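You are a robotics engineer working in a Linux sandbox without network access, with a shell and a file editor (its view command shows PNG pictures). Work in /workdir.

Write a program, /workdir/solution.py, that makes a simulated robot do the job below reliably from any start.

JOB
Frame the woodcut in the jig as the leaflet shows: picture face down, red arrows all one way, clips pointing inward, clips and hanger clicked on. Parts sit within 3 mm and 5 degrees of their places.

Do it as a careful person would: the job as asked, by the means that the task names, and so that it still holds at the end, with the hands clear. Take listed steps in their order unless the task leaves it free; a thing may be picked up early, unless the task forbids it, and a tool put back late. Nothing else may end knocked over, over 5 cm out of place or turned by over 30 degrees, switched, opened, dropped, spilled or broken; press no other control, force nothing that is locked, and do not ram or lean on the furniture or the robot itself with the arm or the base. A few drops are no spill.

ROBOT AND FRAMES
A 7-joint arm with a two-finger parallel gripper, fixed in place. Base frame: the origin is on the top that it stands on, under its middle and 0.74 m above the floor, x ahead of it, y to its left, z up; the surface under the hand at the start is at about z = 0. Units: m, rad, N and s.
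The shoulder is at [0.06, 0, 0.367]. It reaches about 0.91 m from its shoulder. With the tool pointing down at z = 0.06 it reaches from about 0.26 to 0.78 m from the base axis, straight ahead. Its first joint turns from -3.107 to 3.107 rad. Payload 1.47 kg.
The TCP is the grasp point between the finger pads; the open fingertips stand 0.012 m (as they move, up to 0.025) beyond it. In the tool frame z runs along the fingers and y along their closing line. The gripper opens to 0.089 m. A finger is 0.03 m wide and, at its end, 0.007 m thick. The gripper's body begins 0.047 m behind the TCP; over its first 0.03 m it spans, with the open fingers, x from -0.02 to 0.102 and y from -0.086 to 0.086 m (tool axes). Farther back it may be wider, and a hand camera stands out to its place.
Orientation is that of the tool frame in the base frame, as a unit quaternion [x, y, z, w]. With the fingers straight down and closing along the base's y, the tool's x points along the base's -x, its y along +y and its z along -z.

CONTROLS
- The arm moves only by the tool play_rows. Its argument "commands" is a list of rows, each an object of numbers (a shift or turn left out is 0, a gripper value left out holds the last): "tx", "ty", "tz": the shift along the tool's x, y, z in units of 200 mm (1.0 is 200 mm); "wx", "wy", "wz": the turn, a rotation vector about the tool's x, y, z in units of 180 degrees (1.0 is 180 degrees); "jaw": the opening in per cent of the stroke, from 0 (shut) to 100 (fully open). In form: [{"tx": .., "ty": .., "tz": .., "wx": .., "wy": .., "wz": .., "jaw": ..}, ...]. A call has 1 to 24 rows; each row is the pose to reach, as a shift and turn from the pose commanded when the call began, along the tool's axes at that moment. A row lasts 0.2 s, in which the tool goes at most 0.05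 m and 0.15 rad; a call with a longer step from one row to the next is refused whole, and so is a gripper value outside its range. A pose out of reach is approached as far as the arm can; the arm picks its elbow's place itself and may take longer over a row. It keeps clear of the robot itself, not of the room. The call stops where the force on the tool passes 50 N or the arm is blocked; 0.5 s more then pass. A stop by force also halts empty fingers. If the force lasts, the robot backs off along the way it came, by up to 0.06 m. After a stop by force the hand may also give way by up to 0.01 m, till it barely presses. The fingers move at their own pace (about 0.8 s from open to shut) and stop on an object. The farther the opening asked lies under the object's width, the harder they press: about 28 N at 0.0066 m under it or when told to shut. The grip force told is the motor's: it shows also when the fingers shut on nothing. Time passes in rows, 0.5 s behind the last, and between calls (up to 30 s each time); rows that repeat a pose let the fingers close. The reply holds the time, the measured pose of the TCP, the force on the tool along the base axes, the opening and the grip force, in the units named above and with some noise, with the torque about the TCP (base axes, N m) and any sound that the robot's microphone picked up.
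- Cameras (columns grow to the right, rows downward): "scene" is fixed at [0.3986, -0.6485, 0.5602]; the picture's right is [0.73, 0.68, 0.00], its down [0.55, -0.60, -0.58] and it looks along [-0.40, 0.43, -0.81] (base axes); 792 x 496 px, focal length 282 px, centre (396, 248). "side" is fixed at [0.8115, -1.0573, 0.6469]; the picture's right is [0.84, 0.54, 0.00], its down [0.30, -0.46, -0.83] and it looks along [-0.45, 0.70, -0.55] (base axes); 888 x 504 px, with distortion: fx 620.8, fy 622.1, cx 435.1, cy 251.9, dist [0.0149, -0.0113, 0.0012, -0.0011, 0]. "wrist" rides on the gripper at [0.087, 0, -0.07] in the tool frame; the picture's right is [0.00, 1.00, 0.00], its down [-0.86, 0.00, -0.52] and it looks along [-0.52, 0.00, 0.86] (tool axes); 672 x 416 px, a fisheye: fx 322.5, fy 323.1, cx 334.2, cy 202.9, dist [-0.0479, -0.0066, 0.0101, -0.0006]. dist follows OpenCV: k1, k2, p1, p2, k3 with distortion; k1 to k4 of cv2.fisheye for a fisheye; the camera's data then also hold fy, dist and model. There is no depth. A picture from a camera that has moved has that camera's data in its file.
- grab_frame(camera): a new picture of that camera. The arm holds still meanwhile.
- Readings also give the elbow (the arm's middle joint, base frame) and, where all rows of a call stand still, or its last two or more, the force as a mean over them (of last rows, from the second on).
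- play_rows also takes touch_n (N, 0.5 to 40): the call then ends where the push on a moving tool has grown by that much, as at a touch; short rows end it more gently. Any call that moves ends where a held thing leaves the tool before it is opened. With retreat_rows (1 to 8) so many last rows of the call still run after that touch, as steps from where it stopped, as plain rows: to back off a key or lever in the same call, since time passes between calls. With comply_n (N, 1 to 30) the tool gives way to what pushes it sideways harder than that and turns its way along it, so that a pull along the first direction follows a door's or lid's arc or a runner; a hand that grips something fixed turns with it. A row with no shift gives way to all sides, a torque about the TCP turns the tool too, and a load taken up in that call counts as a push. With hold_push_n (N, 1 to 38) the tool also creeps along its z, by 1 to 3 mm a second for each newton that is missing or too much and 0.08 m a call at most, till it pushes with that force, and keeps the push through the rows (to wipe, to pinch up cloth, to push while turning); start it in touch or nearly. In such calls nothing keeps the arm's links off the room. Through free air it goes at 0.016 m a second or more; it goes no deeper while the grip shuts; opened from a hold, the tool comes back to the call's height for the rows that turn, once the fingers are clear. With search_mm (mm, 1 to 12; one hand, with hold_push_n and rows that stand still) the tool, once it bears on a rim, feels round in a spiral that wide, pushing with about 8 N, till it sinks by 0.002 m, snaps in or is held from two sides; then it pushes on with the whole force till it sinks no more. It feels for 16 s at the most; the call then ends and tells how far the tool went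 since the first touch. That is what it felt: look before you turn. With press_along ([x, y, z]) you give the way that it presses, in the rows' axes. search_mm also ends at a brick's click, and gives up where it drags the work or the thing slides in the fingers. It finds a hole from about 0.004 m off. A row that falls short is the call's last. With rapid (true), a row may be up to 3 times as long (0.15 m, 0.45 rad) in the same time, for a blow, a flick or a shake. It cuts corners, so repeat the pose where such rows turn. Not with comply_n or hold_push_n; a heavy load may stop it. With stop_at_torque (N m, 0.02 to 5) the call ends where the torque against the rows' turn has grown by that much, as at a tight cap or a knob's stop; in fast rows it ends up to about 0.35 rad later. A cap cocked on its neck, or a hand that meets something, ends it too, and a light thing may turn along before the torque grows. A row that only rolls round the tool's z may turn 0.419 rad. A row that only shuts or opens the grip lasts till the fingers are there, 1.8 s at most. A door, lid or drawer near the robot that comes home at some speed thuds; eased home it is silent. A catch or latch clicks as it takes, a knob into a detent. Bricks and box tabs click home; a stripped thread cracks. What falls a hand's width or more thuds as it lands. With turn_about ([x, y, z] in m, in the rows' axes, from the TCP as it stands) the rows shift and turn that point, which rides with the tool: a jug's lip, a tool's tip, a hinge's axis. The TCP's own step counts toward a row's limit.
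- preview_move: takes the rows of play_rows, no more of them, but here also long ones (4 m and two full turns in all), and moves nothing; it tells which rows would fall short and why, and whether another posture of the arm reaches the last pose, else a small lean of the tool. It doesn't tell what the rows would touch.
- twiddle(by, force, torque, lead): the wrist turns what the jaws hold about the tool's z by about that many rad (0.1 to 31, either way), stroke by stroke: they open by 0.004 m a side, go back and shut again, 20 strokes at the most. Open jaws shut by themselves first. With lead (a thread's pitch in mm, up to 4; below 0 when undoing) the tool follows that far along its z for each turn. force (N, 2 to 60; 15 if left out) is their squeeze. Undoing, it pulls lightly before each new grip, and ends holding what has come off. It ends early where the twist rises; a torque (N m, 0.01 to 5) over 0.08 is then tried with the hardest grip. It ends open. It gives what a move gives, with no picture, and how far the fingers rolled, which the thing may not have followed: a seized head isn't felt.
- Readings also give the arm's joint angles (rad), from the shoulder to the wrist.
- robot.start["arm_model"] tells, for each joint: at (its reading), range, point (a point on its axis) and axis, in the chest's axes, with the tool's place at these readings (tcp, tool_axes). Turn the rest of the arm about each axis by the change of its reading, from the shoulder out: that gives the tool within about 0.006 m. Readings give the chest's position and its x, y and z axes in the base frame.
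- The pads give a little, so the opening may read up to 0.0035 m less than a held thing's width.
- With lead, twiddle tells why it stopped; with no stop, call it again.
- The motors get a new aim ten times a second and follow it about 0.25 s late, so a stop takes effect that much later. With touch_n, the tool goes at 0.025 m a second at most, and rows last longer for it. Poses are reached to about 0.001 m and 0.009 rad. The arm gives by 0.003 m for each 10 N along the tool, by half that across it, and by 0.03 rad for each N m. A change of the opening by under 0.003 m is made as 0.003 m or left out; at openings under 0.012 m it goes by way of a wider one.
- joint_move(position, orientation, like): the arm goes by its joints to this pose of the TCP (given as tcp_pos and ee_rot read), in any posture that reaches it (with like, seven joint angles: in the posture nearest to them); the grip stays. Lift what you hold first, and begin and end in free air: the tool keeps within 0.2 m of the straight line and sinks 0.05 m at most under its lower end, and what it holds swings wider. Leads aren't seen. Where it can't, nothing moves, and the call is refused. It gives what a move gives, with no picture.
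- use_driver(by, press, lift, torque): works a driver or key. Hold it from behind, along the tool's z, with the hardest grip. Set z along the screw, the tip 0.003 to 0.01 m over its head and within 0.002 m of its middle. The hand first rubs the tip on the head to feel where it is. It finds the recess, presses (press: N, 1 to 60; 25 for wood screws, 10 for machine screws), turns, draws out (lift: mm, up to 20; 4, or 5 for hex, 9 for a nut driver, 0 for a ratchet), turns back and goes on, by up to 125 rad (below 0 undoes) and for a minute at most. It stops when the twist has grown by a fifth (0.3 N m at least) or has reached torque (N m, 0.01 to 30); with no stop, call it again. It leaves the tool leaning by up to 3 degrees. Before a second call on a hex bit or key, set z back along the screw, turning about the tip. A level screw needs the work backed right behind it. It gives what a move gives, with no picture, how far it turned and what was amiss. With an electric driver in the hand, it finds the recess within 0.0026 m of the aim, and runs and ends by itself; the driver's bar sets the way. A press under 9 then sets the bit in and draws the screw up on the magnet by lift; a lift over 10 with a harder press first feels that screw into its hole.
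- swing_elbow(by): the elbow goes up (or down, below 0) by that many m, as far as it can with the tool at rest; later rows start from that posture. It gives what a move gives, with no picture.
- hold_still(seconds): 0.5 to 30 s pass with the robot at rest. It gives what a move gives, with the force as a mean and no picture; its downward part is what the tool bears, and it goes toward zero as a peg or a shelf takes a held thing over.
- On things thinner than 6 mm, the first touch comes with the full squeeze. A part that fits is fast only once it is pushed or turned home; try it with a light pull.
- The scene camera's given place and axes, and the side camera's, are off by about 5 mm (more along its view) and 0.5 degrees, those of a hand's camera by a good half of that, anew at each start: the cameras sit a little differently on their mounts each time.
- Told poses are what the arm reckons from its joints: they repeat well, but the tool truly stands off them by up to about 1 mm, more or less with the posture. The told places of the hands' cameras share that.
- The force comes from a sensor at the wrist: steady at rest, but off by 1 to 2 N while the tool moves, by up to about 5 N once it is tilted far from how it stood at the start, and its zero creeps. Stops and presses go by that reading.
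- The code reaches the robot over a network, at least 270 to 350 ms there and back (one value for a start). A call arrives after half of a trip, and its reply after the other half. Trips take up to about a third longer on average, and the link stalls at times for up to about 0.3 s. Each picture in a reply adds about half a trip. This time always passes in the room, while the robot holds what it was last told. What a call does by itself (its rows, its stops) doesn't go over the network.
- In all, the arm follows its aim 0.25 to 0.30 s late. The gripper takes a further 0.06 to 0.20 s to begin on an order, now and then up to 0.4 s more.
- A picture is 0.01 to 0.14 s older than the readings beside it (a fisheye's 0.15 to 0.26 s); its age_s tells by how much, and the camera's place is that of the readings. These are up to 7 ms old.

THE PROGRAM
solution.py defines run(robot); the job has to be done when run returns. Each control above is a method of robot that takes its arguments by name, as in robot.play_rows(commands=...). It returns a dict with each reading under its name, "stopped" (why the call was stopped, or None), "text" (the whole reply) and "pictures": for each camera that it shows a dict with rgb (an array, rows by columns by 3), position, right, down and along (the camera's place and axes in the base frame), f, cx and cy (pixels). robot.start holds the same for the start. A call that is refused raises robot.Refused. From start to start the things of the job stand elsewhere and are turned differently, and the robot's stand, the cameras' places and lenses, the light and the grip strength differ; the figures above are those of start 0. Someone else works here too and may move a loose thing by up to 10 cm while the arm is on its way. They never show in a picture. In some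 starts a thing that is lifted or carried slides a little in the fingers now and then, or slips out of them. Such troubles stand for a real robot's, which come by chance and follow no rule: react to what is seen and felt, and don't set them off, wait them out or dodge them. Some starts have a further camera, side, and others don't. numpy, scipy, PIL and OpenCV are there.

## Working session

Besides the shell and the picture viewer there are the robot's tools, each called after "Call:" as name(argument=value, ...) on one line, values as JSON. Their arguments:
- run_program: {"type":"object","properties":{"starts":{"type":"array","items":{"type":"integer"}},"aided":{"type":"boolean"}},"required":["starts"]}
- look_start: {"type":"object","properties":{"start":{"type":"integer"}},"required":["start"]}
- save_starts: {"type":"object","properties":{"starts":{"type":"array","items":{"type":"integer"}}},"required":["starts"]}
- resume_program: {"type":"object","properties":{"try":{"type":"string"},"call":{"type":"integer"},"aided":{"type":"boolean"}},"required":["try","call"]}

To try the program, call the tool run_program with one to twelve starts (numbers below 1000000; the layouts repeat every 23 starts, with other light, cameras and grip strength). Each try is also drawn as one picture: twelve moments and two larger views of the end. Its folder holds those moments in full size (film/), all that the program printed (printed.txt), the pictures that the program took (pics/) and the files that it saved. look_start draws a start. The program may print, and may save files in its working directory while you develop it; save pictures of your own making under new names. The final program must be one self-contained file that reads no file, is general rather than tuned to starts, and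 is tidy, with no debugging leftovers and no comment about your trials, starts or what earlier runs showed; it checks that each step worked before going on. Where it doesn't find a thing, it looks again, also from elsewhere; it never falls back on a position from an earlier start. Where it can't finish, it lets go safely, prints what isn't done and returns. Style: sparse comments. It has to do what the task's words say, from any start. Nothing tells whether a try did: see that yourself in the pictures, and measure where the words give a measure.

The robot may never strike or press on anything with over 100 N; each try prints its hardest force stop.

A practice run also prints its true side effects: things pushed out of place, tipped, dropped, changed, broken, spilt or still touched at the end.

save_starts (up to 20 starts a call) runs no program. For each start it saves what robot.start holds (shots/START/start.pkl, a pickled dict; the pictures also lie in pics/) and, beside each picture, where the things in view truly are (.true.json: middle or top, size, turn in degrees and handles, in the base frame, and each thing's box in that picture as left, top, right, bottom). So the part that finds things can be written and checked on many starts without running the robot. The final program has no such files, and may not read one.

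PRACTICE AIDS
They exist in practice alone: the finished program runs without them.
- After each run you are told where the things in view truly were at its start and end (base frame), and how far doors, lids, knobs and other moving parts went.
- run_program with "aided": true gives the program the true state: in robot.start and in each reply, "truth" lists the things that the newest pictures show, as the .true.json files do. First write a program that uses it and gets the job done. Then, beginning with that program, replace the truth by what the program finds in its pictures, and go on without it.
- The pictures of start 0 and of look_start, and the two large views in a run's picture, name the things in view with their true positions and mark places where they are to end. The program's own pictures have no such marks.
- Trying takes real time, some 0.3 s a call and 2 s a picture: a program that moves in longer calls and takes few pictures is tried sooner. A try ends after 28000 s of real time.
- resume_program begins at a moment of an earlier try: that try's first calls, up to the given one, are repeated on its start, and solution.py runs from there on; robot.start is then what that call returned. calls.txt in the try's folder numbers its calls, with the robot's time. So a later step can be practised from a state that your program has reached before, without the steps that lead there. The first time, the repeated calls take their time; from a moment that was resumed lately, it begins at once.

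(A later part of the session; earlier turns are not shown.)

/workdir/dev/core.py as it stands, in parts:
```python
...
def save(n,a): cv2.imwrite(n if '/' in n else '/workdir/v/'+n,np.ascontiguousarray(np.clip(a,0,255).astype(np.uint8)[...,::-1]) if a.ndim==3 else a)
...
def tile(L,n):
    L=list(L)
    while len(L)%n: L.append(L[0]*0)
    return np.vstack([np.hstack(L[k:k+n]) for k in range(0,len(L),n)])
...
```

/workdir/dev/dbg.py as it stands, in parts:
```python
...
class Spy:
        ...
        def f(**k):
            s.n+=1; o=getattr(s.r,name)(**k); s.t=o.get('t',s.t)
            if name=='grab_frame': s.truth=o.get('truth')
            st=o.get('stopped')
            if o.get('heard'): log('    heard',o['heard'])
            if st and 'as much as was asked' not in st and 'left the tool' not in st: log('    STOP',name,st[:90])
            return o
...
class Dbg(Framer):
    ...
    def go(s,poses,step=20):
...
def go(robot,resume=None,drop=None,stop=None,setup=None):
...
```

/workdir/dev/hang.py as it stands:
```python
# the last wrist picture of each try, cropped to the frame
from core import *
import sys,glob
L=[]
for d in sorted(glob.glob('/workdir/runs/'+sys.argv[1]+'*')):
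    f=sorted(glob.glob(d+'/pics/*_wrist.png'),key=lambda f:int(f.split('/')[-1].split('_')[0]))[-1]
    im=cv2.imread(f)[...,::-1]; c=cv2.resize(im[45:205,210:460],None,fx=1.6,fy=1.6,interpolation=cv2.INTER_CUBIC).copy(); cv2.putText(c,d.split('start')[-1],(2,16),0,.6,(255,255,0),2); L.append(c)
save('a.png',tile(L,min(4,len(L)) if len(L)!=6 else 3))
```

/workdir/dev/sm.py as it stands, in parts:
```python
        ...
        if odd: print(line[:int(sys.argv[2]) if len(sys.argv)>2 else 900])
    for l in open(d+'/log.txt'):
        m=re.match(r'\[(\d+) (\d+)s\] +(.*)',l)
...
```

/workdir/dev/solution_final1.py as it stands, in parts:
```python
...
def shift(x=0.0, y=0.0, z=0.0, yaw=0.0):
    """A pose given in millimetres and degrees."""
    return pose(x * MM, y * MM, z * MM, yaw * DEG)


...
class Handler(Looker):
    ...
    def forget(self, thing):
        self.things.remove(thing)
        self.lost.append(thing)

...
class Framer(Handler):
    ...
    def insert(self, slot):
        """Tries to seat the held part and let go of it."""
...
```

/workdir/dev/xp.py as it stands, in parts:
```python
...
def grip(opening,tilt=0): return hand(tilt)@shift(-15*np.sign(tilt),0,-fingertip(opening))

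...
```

View /workdir/v/a.png

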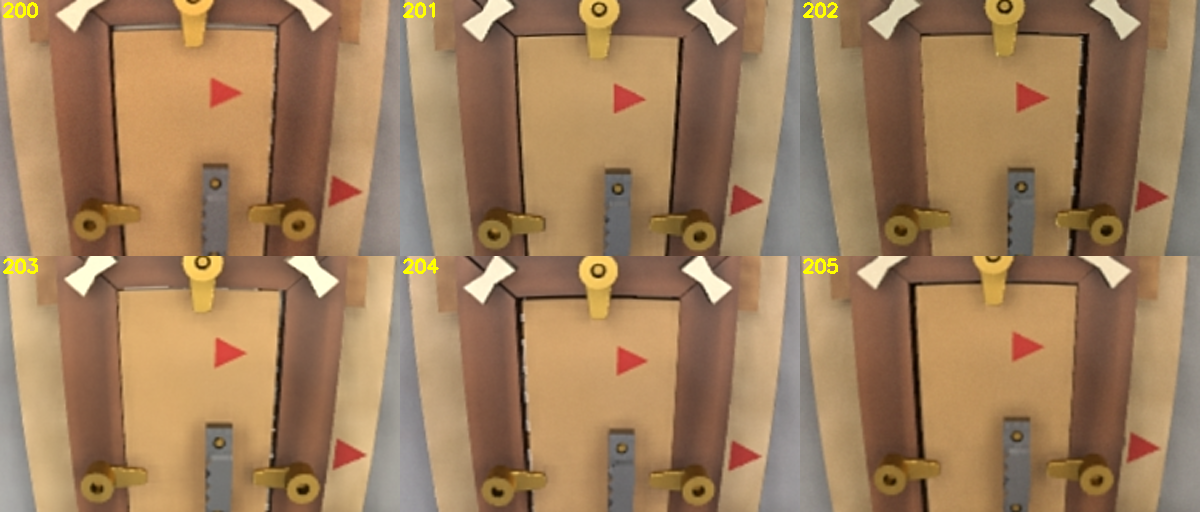

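View /workdir/runs/041_start205/film.png

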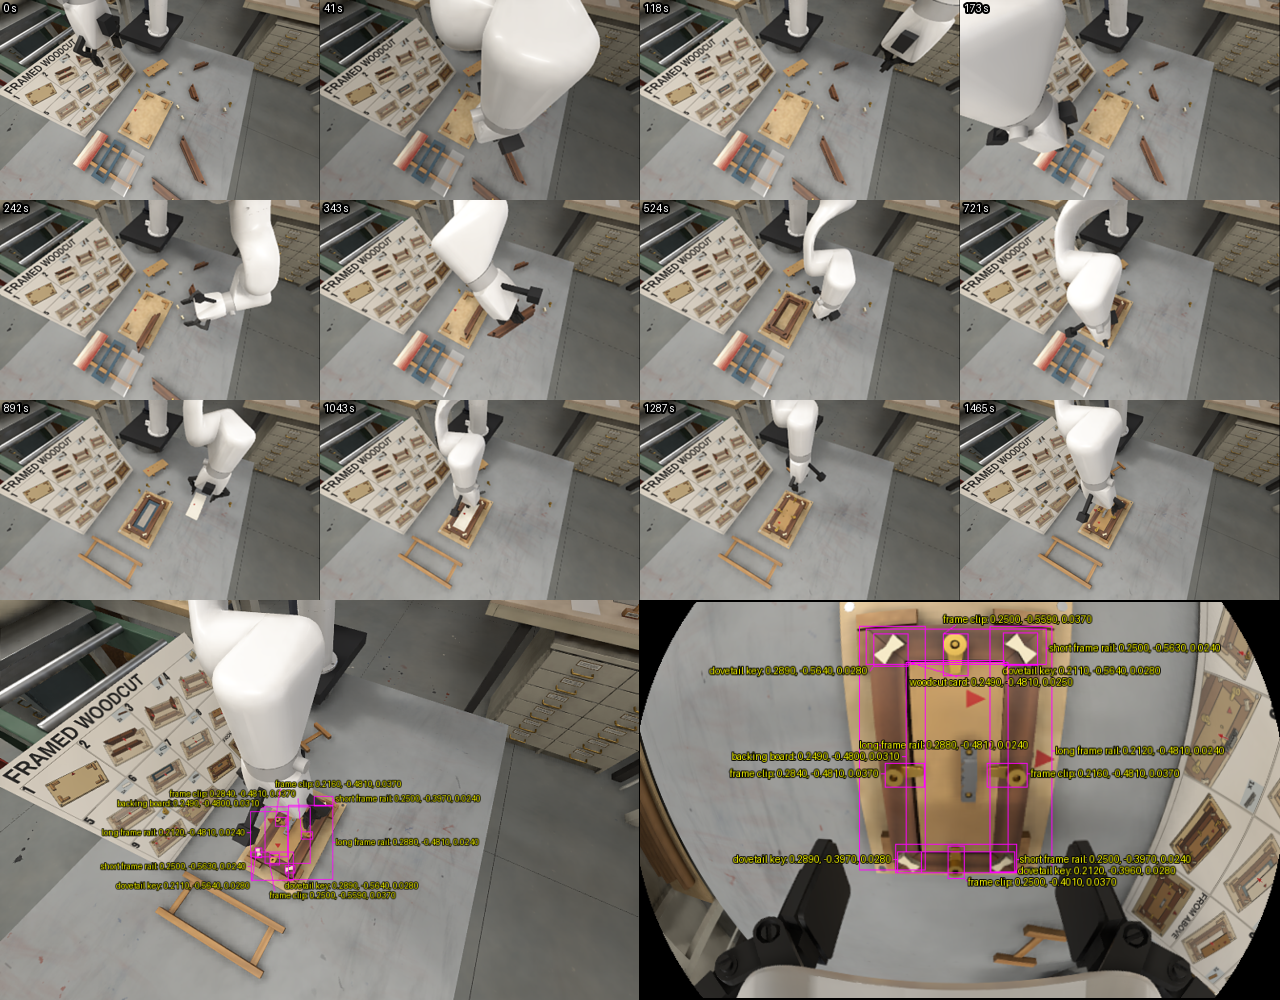

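Call:
run_program(starts=[206,207,208,209,210,211])

```text
start 206: the program ran to its end; ended at 1936 s after 995 calls; force stops 0; side effects: none; picture: runs/042_start206/film.png
truly, at the start (base frame, m): long frame rail middle [0.384, -0.429, 0.015], turned 104.0 degrees; long frame rail middle [0.528, -0.658, 0.015], turned 36.0 degrees; short frame rail middle [0.356, -0.21, 0.015], turned 59.0 degrees; short frame rail middle [0.55, -0.105, 0.015], turned -68.0 degrees; dovetail key middle [0.312, -0.083, 0.009], turned -114.0 degrees; dovetail key middle [0.37, -0.11, 0.009], turned 174.0 degrees; dovetail key middle [0.281, -0.193, 0.009], turned -88.0 degrees; dovetail key middle [0.366, -0.289, 0.009], turned -101.0 degrees; acrylic pane middle [0.307, -0.683, 0.014], turned 113.0 degrees; window mount middle [0.224, -0.718, 0.013], turned 113.0 degrees; woodcut card middle [0.141, -0.753, 0.013], turned 113.0 degrees; backing board middle [0.173, -0.137, 0.017], turned 114.0 degrees; frame clip middle [0.458, -0.556, 0.006], turned 159.0 degrees; frame clip middle [0.504, -0.229, 0.006], turned -56.0 degrees; frame clip middle [0.5, -0.329, 0.006], turned 162.0 degrees; frame clip middle [0.153, -0.283, 0.006], turned 15.0 degrees
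truly, at the end (base frame, m): long frame rail middle [0.288, -0.43, 0.024], turned 90.0 degrees; long frame rail middle [0.212, -0.43, 0.024], turned -90.0 degrees; short frame rail middle [0.25, -0.513, 0.024], turned 0.0 degrees; short frame rail middle [0.25, -0.348, 0.024], turned -180.0 degrees; dovetail key middle [0.211, -0.347, 0.028], turned -136.0 degrees; dovetail key middle [0.289, -0.347, 0.028], turned -44.0 degrees; dovetail key middle [0.211, -0.513, 0.028], turned 136.0 degrees; dovetail key middle [0.289, -0.514, 0.028], turned -135.0 degrees; acrylic pane middle [0.25, -0.43, 0.02], turned -89.0 degrees; window mount middle [0.25, -0.43, 0.023], turned 90.0 degrees; woodcut card middle [0.249, -0.43, 0.025], turned -89.0 degrees; backing board middle [0.25, -0.431, 0.031], turned 90.0 degrees; frame clip middle [0.284, -0.43, 0.037], turned 90.0 degrees; frame clip middle [0.25, -0.352, 0.037], turned 179.0 degrees; frame clip middle [0.216, -0.43, 0.037], turned -92.0 degrees; frame clip middle [0.25, -0.509, 0.037], turned 0.0 degrees
the grip on the short rail failed; trying again
the part has slipped out; trying again
the pane does not sit right; trying again
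the pane does not sit right; trying again
the pane does not sit right; trying again
the pane does not sit right; trying again
the pane does not sit right; trying again
the pane does not sit right; trying again
the pane does not sit right; trying again
the part has slipped out; trying again
the part has slipped out; trying again
The woodcut is framed.

start 207: the program ran to its end; ended at 1582 s after 808 calls; force stops 0; side effects: none; picture: runs/042_start207/film.png
truly, at the start (base frame, m): long frame rail middle [0.459, -0.29, 0.015], turned 107.0 degrees; long frame rail middle [0.468, -0.629, 0.015], turned -115.0 degrees; short frame rail middle [0.561, -0.071, 0.015], turned -64.0 degrees; short frame rail middle [0.395, 0.033, 0.015], turned 93.0 degrees; dovetail key middle [0.297, -0.044, 0.009], turned -119.0 degrees; dovetail key middle [0.179, -0.282, 0.009], turned 110.0 degrees; dovetail key middle [0.61, -0.269, 0.009], turned 162.0 degrees; dovetail key middle [0.369, -0.121, 0.009], turned 93.0 degrees; acrylic pane middle [0.345, -0.649, 0.014], turned 87.0 degrees; window mount middle [0.255, -0.645, 0.013], turned 87.0 degrees; woodcut card middle [0.165, -0.641, 0.013], turned 87.0 degrees; backing board middle [0.231, -0.147, 0.017], turned 98.0 degrees; frame clip middle [0.392, -0.057, 0.006], turned -169.0 degrees; frame clip middle [0.565, -0.196, 0.006], turned -88.0 degrees; frame clip middle [0.201, -0.456, 0.006], turned -141.0 degrees; frame clip middle [0.367, -0.202, 0.006], turned 107.0 degrees
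truly, at the end (base frame, m): long frame rail middle [0.338, -0.38, 0.024], turned 90.0 degrees; long frame rail middle [0.262, -0.38, 0.024], turned -90.0 degrees; short frame rail middle [0.3, -0.297, 0.024], turned 180.0 degrees; short frame rail middle [0.3, -0.463, 0.024], turned 0.0 degrees; dovetail key middle [0.339, -0.296, 0.028], turned 134.0 degrees; dovetail key middle [0.261, -0.464, 0.028], turned 136.0 degrees; dovetail key middle [0.339, -0.463, 0.028], turned 45.0 degrees; dovetail key middle [0.261, -0.296, 0.028], turned 45.0 degrees; acrylic pane middle [0.3, -0.381, 0.02], turned 90.0 degrees; window mount middle [0.3, -0.379, 0.023], turned 90.0 degrees; woodcut card middle [0.3, -0.379, 0.025], turned -90.0 degrees; backing board middle [0.3, -0.379, 0.031], turned 90.0 degrees; frame clip middle [0.3, -0.459, 0.037], turned 0.0 degrees; frame clip middle [0.334, -0.38, 0.037], turned 90.0 degrees; frame clip middle [0.266, -0.38, 0.037], turned -90.0 degrees; frame clip middle [0.3, -0.301, 0.037], turned 180.0 degrees
the grip on the long rail failed; trying again
the part has slipped out; trying again
the part has slipped out; trying again
the part has slipped out; trying again
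the part has slipped out; trying again
The woodcut is framed.

start 208: the program ran to its end; ended at 1451 s after 734 calls; force stops 0; side effects: none; picture: runs/042_start208/film.png
truly, at the start (base frame, m): long frame rail middle [0.691, 0.074, 0.015], turned 161.0 degrees; long frame rail middle [0.829, -0.018, 0.015], turned 66.0 degrees; short frame rail middle [0.34, 0.266, 0.015], turned -91.0 degrees; short frame rail middle [0.435, 0.337, 0.015], turned 134.0 degrees; dovetail key middle [0.61, 0.019, 0.009], turned 150.0 degrees; dovetail key middle [0.352, -0.123, 0.009], turned -105.0 degrees; dovetail key middle [0.428, 0.158, 0.009], turned 61.0 degrees; dovetail key middle [0.473, 0.065, 0.009], turned -139.0 degrees; acrylic pane middle [0.72, -0.24, 0.014], turned 134.0 degrees; window mount middle [0.656, -0.303, 0.013], turned 134.0 degrees; woodcut card middle [0.591, -0.366, 0.013], turned 134.0 degrees; backing board middle [0.338, 0.089, 0.017], turned 147.0 degrees; frame clip middle [0.524, 0.043, 0.006], turned 68.0 degrees; frame clip middle [0.496, 0.218, 0.006], turned -176.0 degrees; frame clip middle [0.368, -0.161, 0.006], turned -128.0 degrees; frame clip middle [0.585, 0.167, 0.006], turned 124.0 degrees
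truly, at the end (base frame, m): long frame rail middle [0.544, -0.065, 0.024], turned 135.0 degrees; long frame rail middle [0.489, -0.119, 0.024], turned -45.0 degrees; short frame rail middle [0.576, -0.151, 0.024], turned 45.0 degrees; short frame rail middle [0.457, -0.033, 0.024], turned -135.0 degrees; dovetail key middle [0.603, -0.124, 0.028], turned -90.0 degrees; dovetail key middle [0.484, -0.006, 0.028], turned -180.0 degrees; dovetail key middle [0.548, -0.178, 0.028], turned 179.0 degrees; dovetail key middle [0.43, -0.06, 0.028], turned 90.0 degrees; acrylic pane middle [0.517, -0.092, 0.02], turned 135.0 degrees; window mount middle [0.517, -0.092, 0.023], turned 135.0 degrees; woodcut card middle [0.517, -0.092, 0.025], turned -45.0 degrees; backing board middle [0.517, -0.093, 0.031], turned 135.0 degrees; frame clip middle [0.46, -0.036, 0.037], turned -135.0 degrees; frame clip middle [0.541, -0.068, 0.037], turned 134.0 degrees; frame clip middle [0.573, -0.147, 0.037], turned 44.0 degrees; frame clip middle [0.492, -0.116, 0.037], turned -46.0 degrees
the hanger could not be gripped where it lay; trying again
the hanger could not be gripped where it lay; trying again
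the hanger could not be gripped where it lay; trying again
The woodcut is framed.

start 209: the program ran to its end; ended at 1502 s after 760 calls; force stops 0; side effects: none; picture: runs/042_start209/film.png
truly, at the start (base frame, m): long frame rail middle [0.504, -0.394, 0.015], turned 153.0 degrees; long frame rail middle [0.497, -0.599, 0.015], turned -96.0 degrees; short frame rail middle [0.344, -0.042, 0.015], turned -37.0 degrees; short frame rail middle [0.321, -0.157, 0.015], turned 46.0 degrees; dovetail key middle [0.298, -0.339, 0.009], turned -75.0 degrees; dovetail key middle [0.455, -0.096, 0.009], turned 105.0 degrees; dovetail key middle [0.413, -0.179, 0.009], turned -156.0 degrees; dovetail key middle [0.424, -0.221, 0.009], turned 120.0 degrees; acrylic pane middle [0.319, -0.732, 0.014], turned 93.0 degrees; window mount middle [0.229, -0.736, 0.013], turned 93.0 degrees; woodcut card middle [0.139, -0.741, 0.013], turned 93.0 degrees; backing board middle [0.134, -0.219, 0.017], turned 106.0 degrees; frame clip middle [0.345, -0.595, 0.006], turned 26.0 degrees; frame clip middle [0.359, -0.449, 0.006], turned -80.0 degrees; frame clip middle [0.158, -0.521, 0.006], turned 3.0 degrees; frame clip middle [0.228, -0.255, 0.006], turned 60.0 degrees
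truly, at the end (base frame, m): long frame rail middle [0.288, -0.48, 0.024], turned 90.0 degrees; long frame rail middle [0.212, -0.48, 0.024], turned -90.0 degrees; short frame rail middle [0.25, -0.563, 0.024], turned 0.0 degrees; short frame rail middle [0.25, -0.397, 0.024], turned 180.0 degrees; dovetail key middle [0.289, -0.396, 0.028], turned 135.0 degrees; dovetail key middle [0.211, -0.564, 0.028], turned 135.0 degrees; dovetail key middle [0.212, -0.396, 0.028], turned 45.0 degrees; dovetail key middle [0.289, -0.564, 0.028], turned -135.0 degrees; acrylic pane middle [0.25, -0.48, 0.02], turned -90.0 degrees; window mount middle [0.25, -0.479, 0.023], turned -90.0 degrees; woodcut card middle [0.25, -0.479, 0.025], turned -90.0 degrees; backing board middle [0.25, -0.479, 0.031], turned 90.0 degrees; frame clip middle [0.25, -0.559, 0.037], turned 0.0 degrees; frame clip middle [0.284, -0.48, 0.037], turned 90.0 degrees; frame clip middle [0.216, -0.48, 0.037], turned -90.0 degrees; frame clip middle [0.251, -0.401, 0.037], turned -180.0 degrees
the part has slipped out; trying again
the part has slipped out; trying again
the part has slipped out; trying again
the pane does not sit right; trying again
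the part has slipped out; trying again
The woodcut is framed.

start 210: the program ran to its end; ended at 1282 s after 655 calls; force stops 0; side effects: none; picture: runs/042_start210/film.png
truly, at the start (base frame, m): long frame rail middle [0.516, -0.481, 0.015], turned 35.0 degrees; long frame rail middle [0.513, -0.643, 0.015], turned 16.0 degrees; short frame rail middle [0.388, -0.271, 0.015], turned 177.0 degrees; short frame rail middle [0.351, -0.122, 0.015], turned 126.0 degrees; dovetail key middle [0.229, -0.337, 0.009], turned 35.0 degrees; dovetail key middle [0.209, -0.562, 0.009], turned -50.0 degrees; dovetail key middle [0.491, -0.23, 0.009], turned 168.0 degrees; dovetail key middle [0.491, -0.27, 0.009], turned 65.0 degrees; acrylic pane middle [0.346, -0.74, 0.014], turned 105.0 degrees; window mount middle [0.259, -0.763, 0.013], turned 105.0 degrees; woodcut card middle [0.172, -0.786, 0.013], turned 105.0 degrees; backing board middle [0.196, -0.206, 0.017], turned 80.0 degrees; frame clip middle [0.527, -0.053, 0.006], turned 69.0 degrees; frame clip middle [0.593, -0.177, 0.006], turned 54.0 degrees; frame clip middle [0.442, -0.379, 0.006], turned -19.0 degrees; frame clip middle [0.321, -0.328, 0.006], turned -12.0 degrees
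truly, at the end (base frame, m): long frame rail middle [0.338, -0.48, 0.024], turned 90.0 degrees; long frame rail middle [0.262, -0.48, 0.024], turned -90.0 degrees; short frame rail middle [0.3, -0.397, 0.024], turned -180.0 degrees; short frame rail middle [0.3, -0.563, 0.024], turned 0.0 degrees; dovetail key middle [0.261, -0.563, 0.028], turned 135.0 degrees; dovetail key middle [0.339, -0.563, 0.028], turned 45.0 degrees; dovetail key middle [0.262, -0.396, 0.028], turned -135.0 degrees; dovetail key middle [0.339, -0.396, 0.028], turned -45.0 degrees; acrylic pane middle [0.299, -0.48, 0.02], turned 90.0 degrees; window mount middle [0.299, -0.48, 0.023], turned 90.0 degrees; woodcut card middle [0.299, -0.48, 0.025], turned -90.0 degrees; backing board middle [0.299, -0.479, 0.031], turned 90.0 degrees; frame clip middle [0.3, -0.401, 0.037], turned 179.0 degrees; frame clip middle [0.3, -0.559, 0.037], turned 0.0 degrees; frame clip middle [0.334, -0.479, 0.037], turned 90.0 degrees; frame clip middle [0.266, -0.48, 0.037], turned -90.0 degrees
The woodcut is framed.

start 211: the program ran to its end; ended at 1203 s after 648 calls; force stops 0; side effects: none; picture: runs/042_start211/film.png
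truly, at the start (base frame, m): long frame rail middle [0.303, -0.478, 0.015], turned 97.0 degrees; long frame rail middle [0.444, -0.636, 0.015], turned -115.0 degrees; short frame rail middle [0.295, -0.307, 0.015], turned 168.0 degrees; short frame rail middle [0.28, -0.183, 0.015], turned 148.0 degrees; dovetail key middle [0.367, -0.592, 0.009], turned -94.0 degrees; dovetail key middle [0.373, -0.138, 0.009], turned -162.0 degrees; dovetail key middle [0.202, -0.195, 0.009], turned 158.0 degrees; dovetail key middle [0.095, -0.405, 0.009], turned -99.0 degrees; acrylic pane middle [0.254, -0.766, 0.014], turned 89.0 degrees; window mount middle [0.164, -0.765, 0.013], turned 89.0 degrees; woodcut card middle [0.074, -0.764, 0.013], turned 89.0 degrees; backing board middle [0.105, -0.183, 0.017], turned 83.0 degrees; frame clip middle [0.404, -0.414, 0.006], turned 67.0 degrees; frame clip middle [0.093, -0.53, 0.006], turned 115.0 degrees; frame clip middle [0.055, -0.385, 0.006], turned -102.0 degrees; frame clip middle [0.273, -0.053, 0.006], turned -14.0 degrees
truly, at the end (base frame, m): long frame rail middle [0.238, -0.48, 0.024], turned 90.0 degrees; long frame rail middle [0.162, -0.48, 0.024], turned -90.0 degrees; short frame rail middle [0.2, -0.397, 0.024], turned -180.0 degrees; short frame rail middle [0.2, -0.563, 0.024], turned 0.0 degrees; dovetail key middle [0.239, -0.397, 0.028], turned -47.0 degrees; dovetail key middle [0.239, -0.563, 0.028], turned -135.0 degrees; dovetail key middle [0.161, -0.563, 0.028], turned 135.0 degrees; dovetail key middle [0.162, -0.397, 0.028], turned 45.0 degrees; acrylic pane middle [0.2, -0.48, 0.02], turned -90.0 degrees; window mount middle [0.2, -0.48, 0.023], turned -90.0 degrees; woodcut card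 middle [0.2, -0.48, 0.025], turned -90.0 degrees; backing board middle [0.2, -0.48, 0.031], turned 90.0 degrees; frame clip middle [0.166, -0.48, 0.037], turned -90.0 degrees; frame clip middle [0.234, -0.48, 0.037], turned 91.0 degrees; frame clip middle [0.2, -0.401, 0.037], turned 179.0 degrees; frame clip middle [0.2, -0.559, 0.037], turned 0.0 degrees
the mount does not sit right; trying again
The woodcut is framed.
```

```bash
cd /workdir; awk 'NF>4' runs/041_start205/calls.txt | head; sed -n 88,135p runs/041_start205/calls.txt | tr '\n' ';'; cd dev; python hang.py 042
```

```text
88 213.7 s hold_still;89 214.1 s grab_frame;90 216.0 s play_rows;91 218.5 s play_rows;92 220.6 s play_rows;93 221.8 s play_rows;94 223.7 s play_rows;95 225.0 s joint_move;96 226.3 s hold_still;97 226.7 s grab_frame;98 228.6 s play_rows;99 229.8 s joint_move;100 231.1 s hold_still;101 231.4 s grab_frame;102 233.3 s play_rows;103 236.3 s joint_move;104 237.7 s hold_still;105 238.1 s grab_frame;106 240.5 s joint_move;107 241.8 s hold_still;108 242.2 s grab_frame;109 243.8 s joint_move;110 248.4 s joint_move;111 249.7 s hold_still;112 250.1 s grab_frame;113 259.7 s play_rows;114 262.0 s joint_move;115 263.3 s play_rows;116 265.9 s play_rows;117 267.4 s play_rows;118 268.7 s play_rows;119 273.1 s play_rows;120 275.3 s play_rows;121 276.4 s play_rows;122 277.9 s play_rows;123 279.6 s play_rows;124 281.8 s play_rows;125 283.0 s joint_move;126 284.4 s hold_still;127 284.7 s grab_frame;128 286.5 s play_rows;129 287.7 s joint_move;130 288.9 s play_rows;131 291.8 s play_rows;132 293.4 s play_rows;133 294.7 s play_rows;134 298.6 s play_rows;135 299.9 s hold_still;
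```

View /workdir/v/a.png

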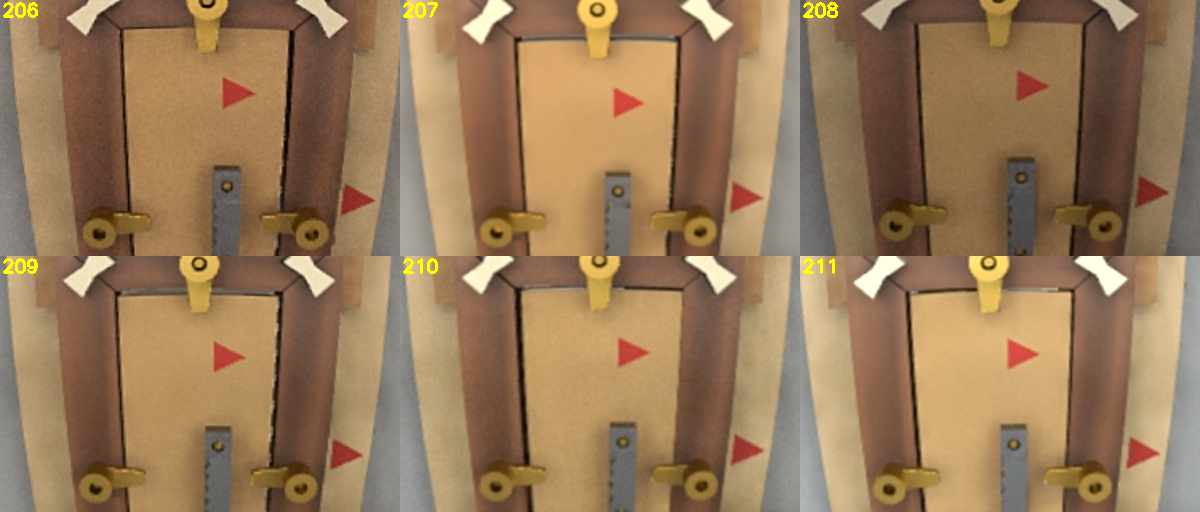

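```bash
cd /workdir; ls runs/042_start206/pics | grep wrist.png | tr '\n' ' ' | sed 's/_wrist.png//g'; echo; grep -c grab_frame runs/042_start206/calls.txt; grep grab_frame runs/042_start206/calls.txt | awk '{printf "%s:%d ",$1,$2}'
```

```text
000 005 008 012 015 024 028 032 037 041 045 050 055 060 064 068 072 076 081 085 090 1000 1009 100 1021 1025 1029 1033 1038 1042 1046 1050 1054 1058 109 114 131 144 153 157 168 177 181 194 198 202 213 222 226 236 253 257 268 285 291 302 319 325 335 352 356 370 374 378 381 385 388 391 394 397 400 403 408 411 415 418 422 425 428 432 436 439 444 448 451 454 458 461 466 470 473 476 479 482 487 497 500 504 515 518 522 533 536 540 550 553 557 569 572 576 586 590 594 604 607 611 622 625 629 638 641 645 648 651 654 657 660 663 666 670 673 676 681 692 716 726 747 751 765 769 775 791 810 821 841 851 870 880 892 902 917 921 932 947 960 963 966 969 972 976 986 
160
4:6 7:11 10:15 13:18 20:34 23:44 26:51 30:61 33:69 36:80 40:89 44:100 48:109 51:116 54:126 57:134 60:143 64:155 67:165 71:177 80:191 88:202 92:211 107:238 118:263 126:278 130:285 140:304 148:319 152:325 164:344 167:349 171:355 181:381 189:395 193:402 202:419 218:444 222:450 232:470 248:496 254:505 264:526 280:552 286:561 295:577 311:604 315:610 328:635 332:640 336:646 339:658 342:665 345:671 348:676 351:682 354:689 357:694 360:698 364:705 367:717 371:725 374:730 377:737 380:744 383:749 387:757 391:764 394:773 398:781 402:790 405:795 408:800 412:809 415:816 419:823 423:830 426:837 429:843 432:850 435:855 439:863 449:888 452:892 456:900 466:926 469:930 473:937 483:962 486:965 490:972 500:998 503:1002 507:1009 518:1036 521:1039 525:1046 535:1072 538:1076 542:1083 552:1107 555:1111 559:1118 569:1143 572:1147 576:1154 585:1178 588:1185 591:1189 594:1197 597:1206 600:1211 603:1217 606:1222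 609:1227 612:1232 616:1240 619:1245 622:1249 626:1256 637:1287 660:1325 670:1343 691:1379 695:1385 708:1409 712:1415 718:1423 734:1463 752:1506 763:1527 782:1561 792:1582 811:1615 820:1631 832:1649 842:1668 857:1698 861:1704 871:1724 886:1757 899:1779 902:1785 905:1790 908:1802 911:1808 914:1813 924:1838 938:1859 947:1875 959:1892 963:1897 967:1901 971:1906 975:1910 979:1915 983:1920 987:1926 991:1931 995:1936 
```

```bash
cd /workdir/dev; python - <<'E'
from core import *
L=[]
for n in (325,335,352,356,370,378,385,391,400,408,418,432,444,454,466,476,487,497,504,515,522,540,557,576,594,611,629,645,660,676):
    im=cv2.imread(f'/workdir/runs/042_start206/pics/{n:03d}_wrist.png')[...,::-1]; c=cv2.resize(im[:340,90:580],None,fx=.5,fy=.5,interpolation=cv2.INTER_AREA).copy(); cv2.putText(c,str(n),(2,16),0,.5,(255,255,0),1); L.append(c)
save('a.png',tile(L,6))
E
```

```text
(no output)
```

View /workdir/v/a.png

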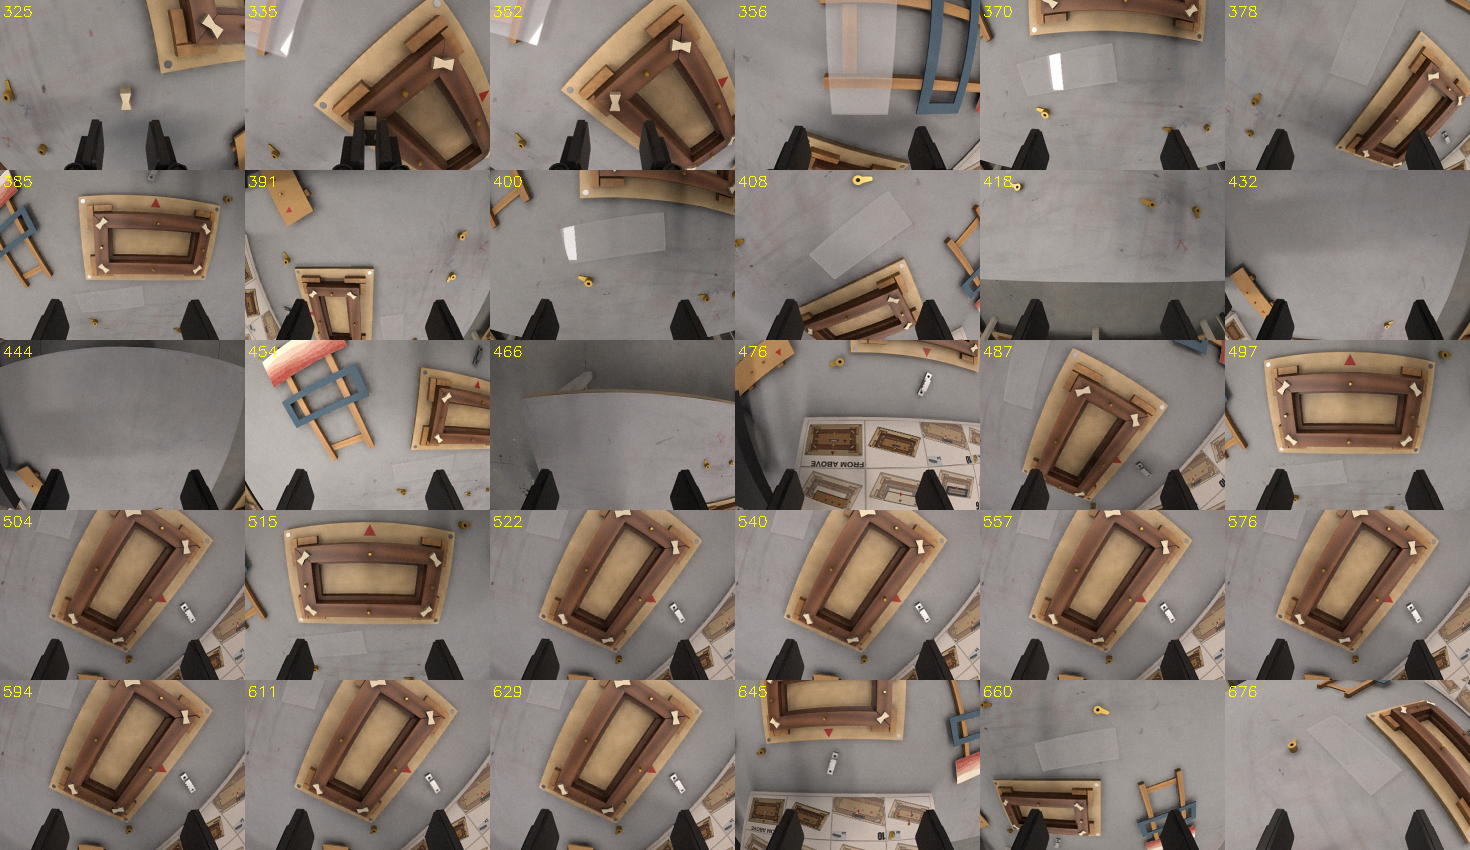

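```bash
cd /workdir; grep -h -H "EXAMINE pane" runs/*/log.txt | sed 's#runs/##;s#/log.txt##' | cut -c1-150 | tail -40; ls dev/e*.py dev/n*.py; cat dev/n3.py | head -40
```

```text
021_start2:[932 1826s]   EXAMINE pane 0.47 [1.6, -0.4, 10.0] tilt 0 off 2  true[0.4, 0.5, -0.5, -0.2] tilt0/0
023_start16:[548 1144s]   EXAMINE pane 0.25 [1.8, -0.0, 15.6] tilt 4 off 3  true[0.8, -0.1, 0.2, 0.5] tilt5/4
023_start16:[566 1183s]   EXAMINE pane 0.55 [0.1, -0.4, 9.6] tilt 0 off 1  true[0.4, 0.2, 0.2, 0.4] tilt0/0
023_start3:[645 1296s]   EXAMINE pane 0.24 [-57.9, 0.8, 25.2] tilt 15 off 47  true[0.4, -0.3, 0.9, 2.0] tilt14/15
030_start61:[321 625s]   EXAMINE pane 0.5 [11.9, -98.6, -3.3] tilt 11 off 43  true[-0.1, -0.6, -0.1, -0.2] tilt10/11
030_start61:[342 671s]   EXAMINE pane 0.52 [11.8, -98.8, -4.0] tilt 10 off 32  true[0.0, -0.3, 0.6, -0.6] tilt11/10
030_start61:[365 721s]   EXAMINE pane 0.5 [10.4, -92.2, -3.2] tilt 12 off 7  true[-0.8, -0.5, 0.8, -0.0] tilt12/12
030_start61:[387 770s]   EXAMINE pane 0.47 [-3.8, -99.5, -3.8] tilt 11 off 37  true[-0.6, -0.3, 0.4, -0.2] tilt11/11
030_start61:[409 826s]   EXAMINE pane 0.51 [-3.8, -89.7, -2.6] tilt 12 off 10  true[-0.7, -0.2, 0.1, -0.6] tilt12/12
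030_start61:[431 870s]   EXAMINE pane 0.43 [-16.8, -96.9, -3.5] tilt 11 off 4  true[-0.4, -0.2, 0.1, -0.6] tilt11/11
030_start61:[451 914s]   EXAMINE pane 0.52 [-16.9, -89.9, -2.4] tilt 11 off 7  true[-0.3, -0.1, -0.0, -0.0] tilt12/11
030_start61:[473 964s]   EXAMINE pane 0.51 [-40.4, -102.5, -4.2] tilt 9 off 27  true[0.9, 0.1, 0.7, -0.2] tilt10/9
030_start61:[495 1008s]   EXAMINE pane 0.34 [-42.6, -143.0, -9.0] tilt 0 off 41  true[0.8, 0.3, 0.5, -0.4] tilt0/0
034_start126:[364 771s]   EXAMINE pane 0.21 [-273.4, -87.7, 3.5] tilt 0 off 0  true[1.0, -1.5, 0.0, 0.3] tilt0/0
035_start131:[347 708s]   EXAMINE pane 0.29 [-7.5, -109.0, -9.0] tilt 0 off 19  true[0.8, -1.4, 0.5, -0.3] tilt0/0
035_start131:[365 755s]   EXAMINE pane 0.43 [-49.0, -133.9, -9.0] tilt 0 off 5  true[0.4, -0.6, 0.5, 0.3] tilt0/0
035_start133:[395 795s]   EXAMINE pane 0.23 [5.8, -0.5, 15.9] tilt 5 off 6  true[-0.2, 0.3, -0.4, 0.3] tilt5/5
035_start133:[413 840s]   EXAMINE pane 0.3 [4.1, -0.8, 15.8] tilt 5 off 8  true[0.6, 0.4, -0.2, 0.1] tilt5/5
035_start133:[431 884s]   EXAMINE pane 0.59 [0.2, -0.7, 10.1] tilt 0 off 4  true[-0.8, -0.6, -0.6, -0.2] tilt0/0
036_start138:[329 644s]   EXAMINE pane 0.24 [-3.3, -0.5, 16.0] tilt 5 off 3  true[-0.2, 0.1, -0.6, 0.1] tilt5/5
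036_start138:[347 684s]   EXAMINE pane 0.74 [-1.1, -0.6, 9.8] tilt 0 off 5  true[0.3, -0.2, -0.3, -0.1] tilt0/0
036_start140:[367 729s]   EXAMINE pane 0.52 [-215.6, -54.4, 3.0] tilt 0 off 17  true[0.0, 0.8, 0.5, 0.0] tilt0/0
dev/e1.py
dev/e2.py
dev/e3.py
dev/e4.py
dev/e5.py
dev/ed.py
dev/exp_common.py
dev/n1.py
dev/n2.py
dev/n3.py
import sys,glob; sys.path.insert(0,'/workdir/dev')
from core import *
from xp import NAMES
for f in sorted(glob.glob('/workdir/runs/02[5-9]*/hold*.pkl')+glob.glob('/workdir/runs/03*/hold*.pkl')):
    d=pickle.load(open(f,'rb')); kind=d['kind']; shape=SHAPES[kind]
    if shape.small or not d['truth']: continue
    view=View.__new__(View); view.__dict__.update(d['view']); view.rgb=view.rgb.astype(np.float32); mount=d['mount']; H=d['T']
    def fit(start):
        place=lambda x: screw([x[0], x[1], x[2], 0, x[3], 0]) @ start
        x, _ = fit_edges([(view, shape, lambda x: inv(mount) @ place(x), ())],(2 * MM, 0.5 * MM, MM, 1 * DEG), (3, 2, 2, 1.5))
        return agreement([view], shape, [view.tcp @ place(x) @ pose(*shape.middle)], 0)[0], place(x * [1, 0, 1, 1])
    s,h=fit(H); pads = shift(z=fingertip(d.get('opening',58)) - 5)
    slides = grid(np.arange(-8, 9) * MM, [0], np.arange(-1, 9) * MM, [0], np.arange(-30, 31) * DEG, [0])
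    holds = all_moved(pads, slides) @ inv(pads) @ H
    s2,h2=fit(holds[agreement([view], shape, view.tcp @ holds @ pose(*shape.middle), 1).argmax()])
    L=[t for t in d['truth'] if NAMES.get(t['name'])==kind]
    if not L or s2<1.08*s: continue
    e=[min(norm(t['centre']-apply(view.tcp@x,shape.middle)) for t in L)/MM for x in (h,h2)]
    if abs(e[0]-e[1])>1.2: print(f[14:-4],kind,round(s,2),round(s2,2),'ratio',round(s2/s,2),'err',np.round(e,1),np.round(six(h2@inv(H))[[0,2,4]],1))
```

```bash
cd /workdir; cat > solution.py <<'E'
import sys; sys.path.insert(0,'/workdir/dev')
import dbg
def run(robot):
    n=[0.55,0.3,0.6]
    def drop(s):
        if s.held is not None and s.held.kind=='pane' and n and s.grip.fits: return n.pop(0)
    dbg.go(robot,drop=drop,stop=lambda s:s.k[0]>=9 or s.k[1]>9)
E
```

```text
(no output)
```

Call:
run_program(starts=[206], aided=true)

```text
start 206: the program ran to its end; ended at 976 s after 500 calls; force stops 0; side effects: none; picture: runs/043_start206/film.png
truly, at the start (base frame, m): long frame rail middle [0.384, -0.429, 0.015], turned 104.0 degrees; long frame rail middle [0.528, -0.658, 0.015], turned 36.0 degrees; short frame rail middle [0.356, -0.21, 0.015], turned 59.0 degrees; short frame rail middle [0.55, -0.105, 0.015], turned -68.0 degrees; dovetail key middle [0.312, -0.083, 0.009], turned -114.0 degrees; dovetail key middle [0.37, -0.11, 0.009], turned 174.0 degrees; dovetail key middle [0.281, -0.193, 0.009], turned -88.0 degrees; dovetail key middle [0.366, -0.289, 0.009], turned -101.0 degrees; acrylic pane middle [0.307, -0.683, 0.014], turned 113.0 degrees; window mount middle [0.224, -0.718, 0.013], turned 113.0 degrees; woodcut card middle [0.141, -0.753, 0.013], turned 113.0 degrees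; backing board middle [0.173, -0.137, 0.017], turned 114.0 degrees; frame clip middle [0.458, -0.556, 0.006], turned 159.0 degrees; frame clip middle [0.504, -0.229, 0.006], turned -56.0 degrees; frame clip middle [0.5, -0.329, 0.006], turned 162.0 degrees; frame clip middle [0.153, -0.283, 0.006], turned 15.0 degrees
truly, at the end (base frame, m): long frame rail middle [0.288, -0.43, 0.024], turned 90.0 degrees; long frame rail middle [0.212, -0.43, 0.024], turned -90.0 degrees; short frame rail middle [0.25, -0.513, 0.024], turned 0.0 degrees; short frame rail middle [0.25, -0.347, 0.024], turned 180.0 degrees; dovetail key middle [0.212, -0.514, 0.028], turned -48.0 degrees; dovetail key middle [0.211, -0.346, 0.028], turned 42.0 degrees; dovetail key middle [0.289, -0.347, 0.028], turned -46.0 degrees; dovetail key middle [0.289, -0.514, 0.028], turned 45.0 degrees; acrylic pane middle [0.251, -0.431, 0.02], turned 90.0 degrees; window mount middle [0.224, -0.718, 0.013], turned 113.0 degrees; woodcut card middle [0.141, -0.753, 0.013], turned 113.0 degrees; backing board middle [0.173, -0.137, 0.017], turned 114.0 degrees; frame clip middle [0.458, -0.556, 0.006], turned 159.0 degrees; frame clip middle [0.504, -0.229, 0.006], turned -56.0 degrees; frame clip middle [0.5, -0.329, 0.006], turned 162.0 degrees; frame clip middle [0.153, -0.283, 0.006], turned 15.0 degrees
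end (9, 1) 500 976.1 478 cpu 112 MB 323
```

```bash
cd /workdir; sed -n '/STEP 8/,$p' runs/043_start206/log.txt | cut -c1-150 | head -60
```

```text
[299 585s] STEP 8 pane 1
[303 591s]   sight pane [0.47, 0.44] moved [0.4, -0.8, 0.0, -0.0]  true[-1.6, -0.4, 0.5, 0.2] tilt0/0
[309 601s]   took pane tilt 0 w 58 58.0 fits True short 0.5 part tilt 0
[312 610s]   DROPPED at 0.55 [-25.8, -139.7, 30.1]
[312 610s]   TROUBLE dropped for practice
[314 612s]  again 8 pane 2
[325 632s]   EXAMINE pane 0.36 [-52.1, -144.9, -6.3] tilt 4 off 27  true[0.3, 0.1, 1.8, 0.2] tilt4/4
[332 653s]   took pane tilt 0 w 58 58.3 fits False short 0.9 part tilt 4
[337 662s]   set aside
[337 662s]  again 8 pane 3
[341 666s]   sight pane [0.4, 0.86] moved [0.3, 0.8, 0.0, -0.8]  true[-0.7, 0.5, 0.5, -0.2] tilt0/0
[348 678s]   took pane tilt 0 w 58 58.3 fits True short 0.1 part tilt 0
[350 683s]   DROPPED at 0.3 [-10.1, -113.3, 46.0]
[350 683s]   TROUBLE dropped for practice
[352 685s]  again 8 pane 4
[364 702s]   EXAMINE pane 0.22 [-3.1, -138.3, -5.7] tilt 4 off 26  true[-0.1, -0.4, 1.1, 0.0] tilt4/4
[371 722s]   took pane tilt 0 w 58 58.0 fits False short 1.5 part tilt 4
[376 732s]   set aside
[376 732s]  again 8 pane 5
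[380 736s]   sight pane [0.41, 0.86] moved [-0.8, 0.1, 0.0, -0.4]  true[0.8, -0.1, 0.5, 0.4] tilt0/0
[387 747s]   took pane tilt 0 w 58 58.0 fits True short -0.0 part tilt 0
[390 756s]   DROPPED at 0.6 [0.7, -38.6, 46.0]
[390 756s]   TROUBLE dropped for practice
[392 759s]  again 8 pane 6
[402 774s]   EXAMINE pane 0.33 [8.9, -89.3, 0.7] tilt 19 off 51  true[0.2, 0.5, -0.3, 0.2] tilt18/19
[406 792s]    height touch -7.8
[407 794s]   DRAG nudge pane [27.7, -45.6]
[409 799s]   TROUBLE the pane could not be gripped where it lay
[410 801s]  again 8 pane 7
[422 822s]   EXAMINE pane 0.35 [-9.6, -100.7, -3.6] tilt 10 off 32  true[0.2, -0.8, -0.0, 0.0] tilt10/10
[430 844s]   TROUBLE the grip on the pane failed
[431 845s]  again 8 pane 8
[443 863s]   EXAMINE pane 0.27 [-14.9, -117.5, -9.0] tilt 0 off 18  true[0.1, 0.3, 0.5, -0.5] tilt0/0
[447 879s]    height touch -1.3
[448 880s]   DRAG nudge pane [29.1, 44.7]
[450 886s]   TROUBLE the pane could not be gripped where it lay
[451 888s]  again 8 pane 9
[463 908s]   EXAMINE pane 0.2 [24.0, -142.6, -9.0] tilt 0 off 7  true[0.1, 1.4, 0.5, 0.0] tilt0/0
[470 927s]   took pane tilt 0 w 58 58.0 fits True short -0.1 part tilt 0
[473 932s]   hold pane [1.1, -0.1, -1.1] o 58.0 true[1.3, 0.7, 0.9, -1.0] tilt7/8
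[475 937s]    height insert_sheet 6.9
[478 939s]   hold pane [0.4, -0.4, 0.8] o 58.0 true[2.1, 0.7, 1.0, -0.9] tilt4/6
[480 943s]    height insert_sheet 8.1
[483 945s]   hold pane [0.1, 0.0, 0.1] o 58.0 true[1.9, 1.3, 0.7, -0.9] tilt5/7
[485 950s]    height insert_sheet 0.4
[486 953s]   wall -2.5 0.8 True
[492 964s]    height touch -0.2
[499 975s]    height touch -0.0
[500 976s] STEP 9 mount 1
[500 976s] stopped for practice
```

```bash
cd /workdir; python - <<'E'
import glob
p=sorted(int(f.split('/')[-1].split('_')[0]) for f in glob.glob('runs/042_start206/pics/*_wrist.png'))[1:]
c=[l.split() for l in open('runs/042_start206/calls.txt') if 'grab' in l]
print([(a,b[0]) for a,b in zip(p,c) if 350<a<380])
E
sed -n 315,329p runs/042_start206/calls.txt | tr '\n' ';'
cat > solution.py <<'E'
import sys; sys.path.insert(0,'/workdir/dev')
import dbg, core
def setup(A):
    A.aim=A.tcp
    p=[t for t in A.things if t.kind=='pane'][0]; p.T=A.jig@core.shift(-10,-120,30); A.forget(p)
def run(robot): dbg.go(robot,resume='/workdir/runs/043_start206/ck299.pkl',setup=setup,stop=lambda s:s.k[0]>=9 or s.k[1]>3)
E
```

```text
[(352, '311'), (356, '315'), (370, '328'), (374, '332'), (378, '336')]
315 610.0 s grab_frame;316 611.9 s play_rows;317 613.0 s joint_move;318 614.2 s play_rows;319 616.8 s play_rows;320 618.8 s play_rows;321 620.1 s play_rows;322 625.0 s play_rows;323 626.7 s play_rows;324 628.5 s play_rows;325 630.2 s play_rows;326 633.4 s joint_move;327 634.7 s hold_still;328 635.0 s grab_frame;329 637.5 s joint_move;
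```

Call:
resume_program(try="042_start206", call=325, aided=true)

```text
start 206: the program ran to its end; ended at 734 s after 52 calls; force stops 0; side effects: none; picture: runs/044_start206/film.png
truly, at the start (base frame, m): long frame rail middle [0.384, -0.429, 0.015], turned 104.0 degrees; long frame rail middle [0.528, -0.658, 0.015], turned 36.0 degrees; short frame rail middle [0.356, -0.21, 0.015], turned 59.0 degrees; short frame rail middle [0.55, -0.105, 0.015], turned -68.0 degrees; dovetail key middle [0.312, -0.083, 0.009], turned -114.0 degrees; dovetail key middle [0.37, -0.11, 0.009], turned 174.0 degrees; dovetail key middle [0.281, -0.193, 0.009], turned -88.0 degrees; dovetail key middle [0.366, -0.289, 0.009], turned -101.0 degrees; acrylic pane middle [0.307, -0.683, 0.014], turned 113.0 degrees; window mount middle [0.224, -0.718, 0.013], turned 113.0 degrees; woodcut card middle [0.141, -0.753, 0.013], turned 113.0 degrees; backing board middle [0.173, -0.137, 0.017], turned 114.0 degrees; frame clip middle [0.458, -0.556, 0.006], turned 159.0 degrees; frame clip middle [0.504, -0.229, 0.006], turned -56.0 degrees; frame clip middle [0.5, -0.329, 0.006], turned 162.0 degrees; frame clip middle [0.153, -0.283, 0.006], turned 15.0 degrees
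truly, at the end (base frame, m): long frame rail middle [0.288, -0.431, 0.024], turned 90.0 degrees; long frame rail middle [0.212, -0.43, 0.024], turned -90.0 degrees; short frame rail middle [0.25, -0.513, 0.024], turned 0.0 degrees; short frame rail middle [0.25, -0.347, 0.024], turned 180.0 degrees; dovetail key middle [0.212, -0.346, 0.028], turned -135.0 degrees; dovetail key middle [0.289, -0.347, 0.028], turned -45.0 degrees; dovetail key middle [0.212, -0.514, 0.028], turned 135.0 degrees; dovetail key middle [0.288, -0.514, 0.028], turned -135.0 degrees; acrylic pane middle [0.25, -0.431, 0.02], turned 90.0 degrees; window mount middle [0.224, -0.718, 0.013], turned 113.0 degrees; woodcut card middle [0.141, -0.753, 0.013], turned 113.0 degrees; backing board middle [0.173, -0.137, 0.017], turned 114.0 degrees; frame clip middle [0.458, -0.556, 0.006], turned 159.0 degrees; frame clip middle [0.504, -0.229, 0.006], turned -56.0 degrees; frame clip middle [0.5, -0.329, 0.006], turned 162.0 degrees; frame clip middle [0.153, -0.283, 0.006], turned 15.0 degrees
end (9, 1) 351 734.2 54 cpu 18 MB 274
```

```bash
cd /workdir; cat runs/044_start206/log.txt | cut -c1-150 | head -40
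```

```text
[299 0s] STEP 8 pane 1
[311 649s]   EXAMINE pane 0.13 [-79.7, -138.4, -9.0] tilt 0 off 72  true[0.1, 1.3, 0.5, 0.4] tilt0/0
[324 679s]   EXAMINE pane 0.2 [-80.0, -138.2, -9.0] tilt 0 off 1  true[0.3, 1.0, 0.5, 0.3] tilt0/0
[331 699s]   took pane tilt 0 w 58 58.0 fits True short -0.0 part tilt 0
[334 704s]   hold pane [-0.7, 0.8, 0.5] o 58.0 true[-0.5, 0.6, 0.4, -0.1] tilt7/6
[336 709s]    height insert_sheet 0.3
[337 711s]   wall -0.4 1.2 True
[343 722s]    height touch -0.0
[350 733s]    height touch -0.2
[351 734s] STEP 9 mount 1
[351 734s] stopped for practice
```

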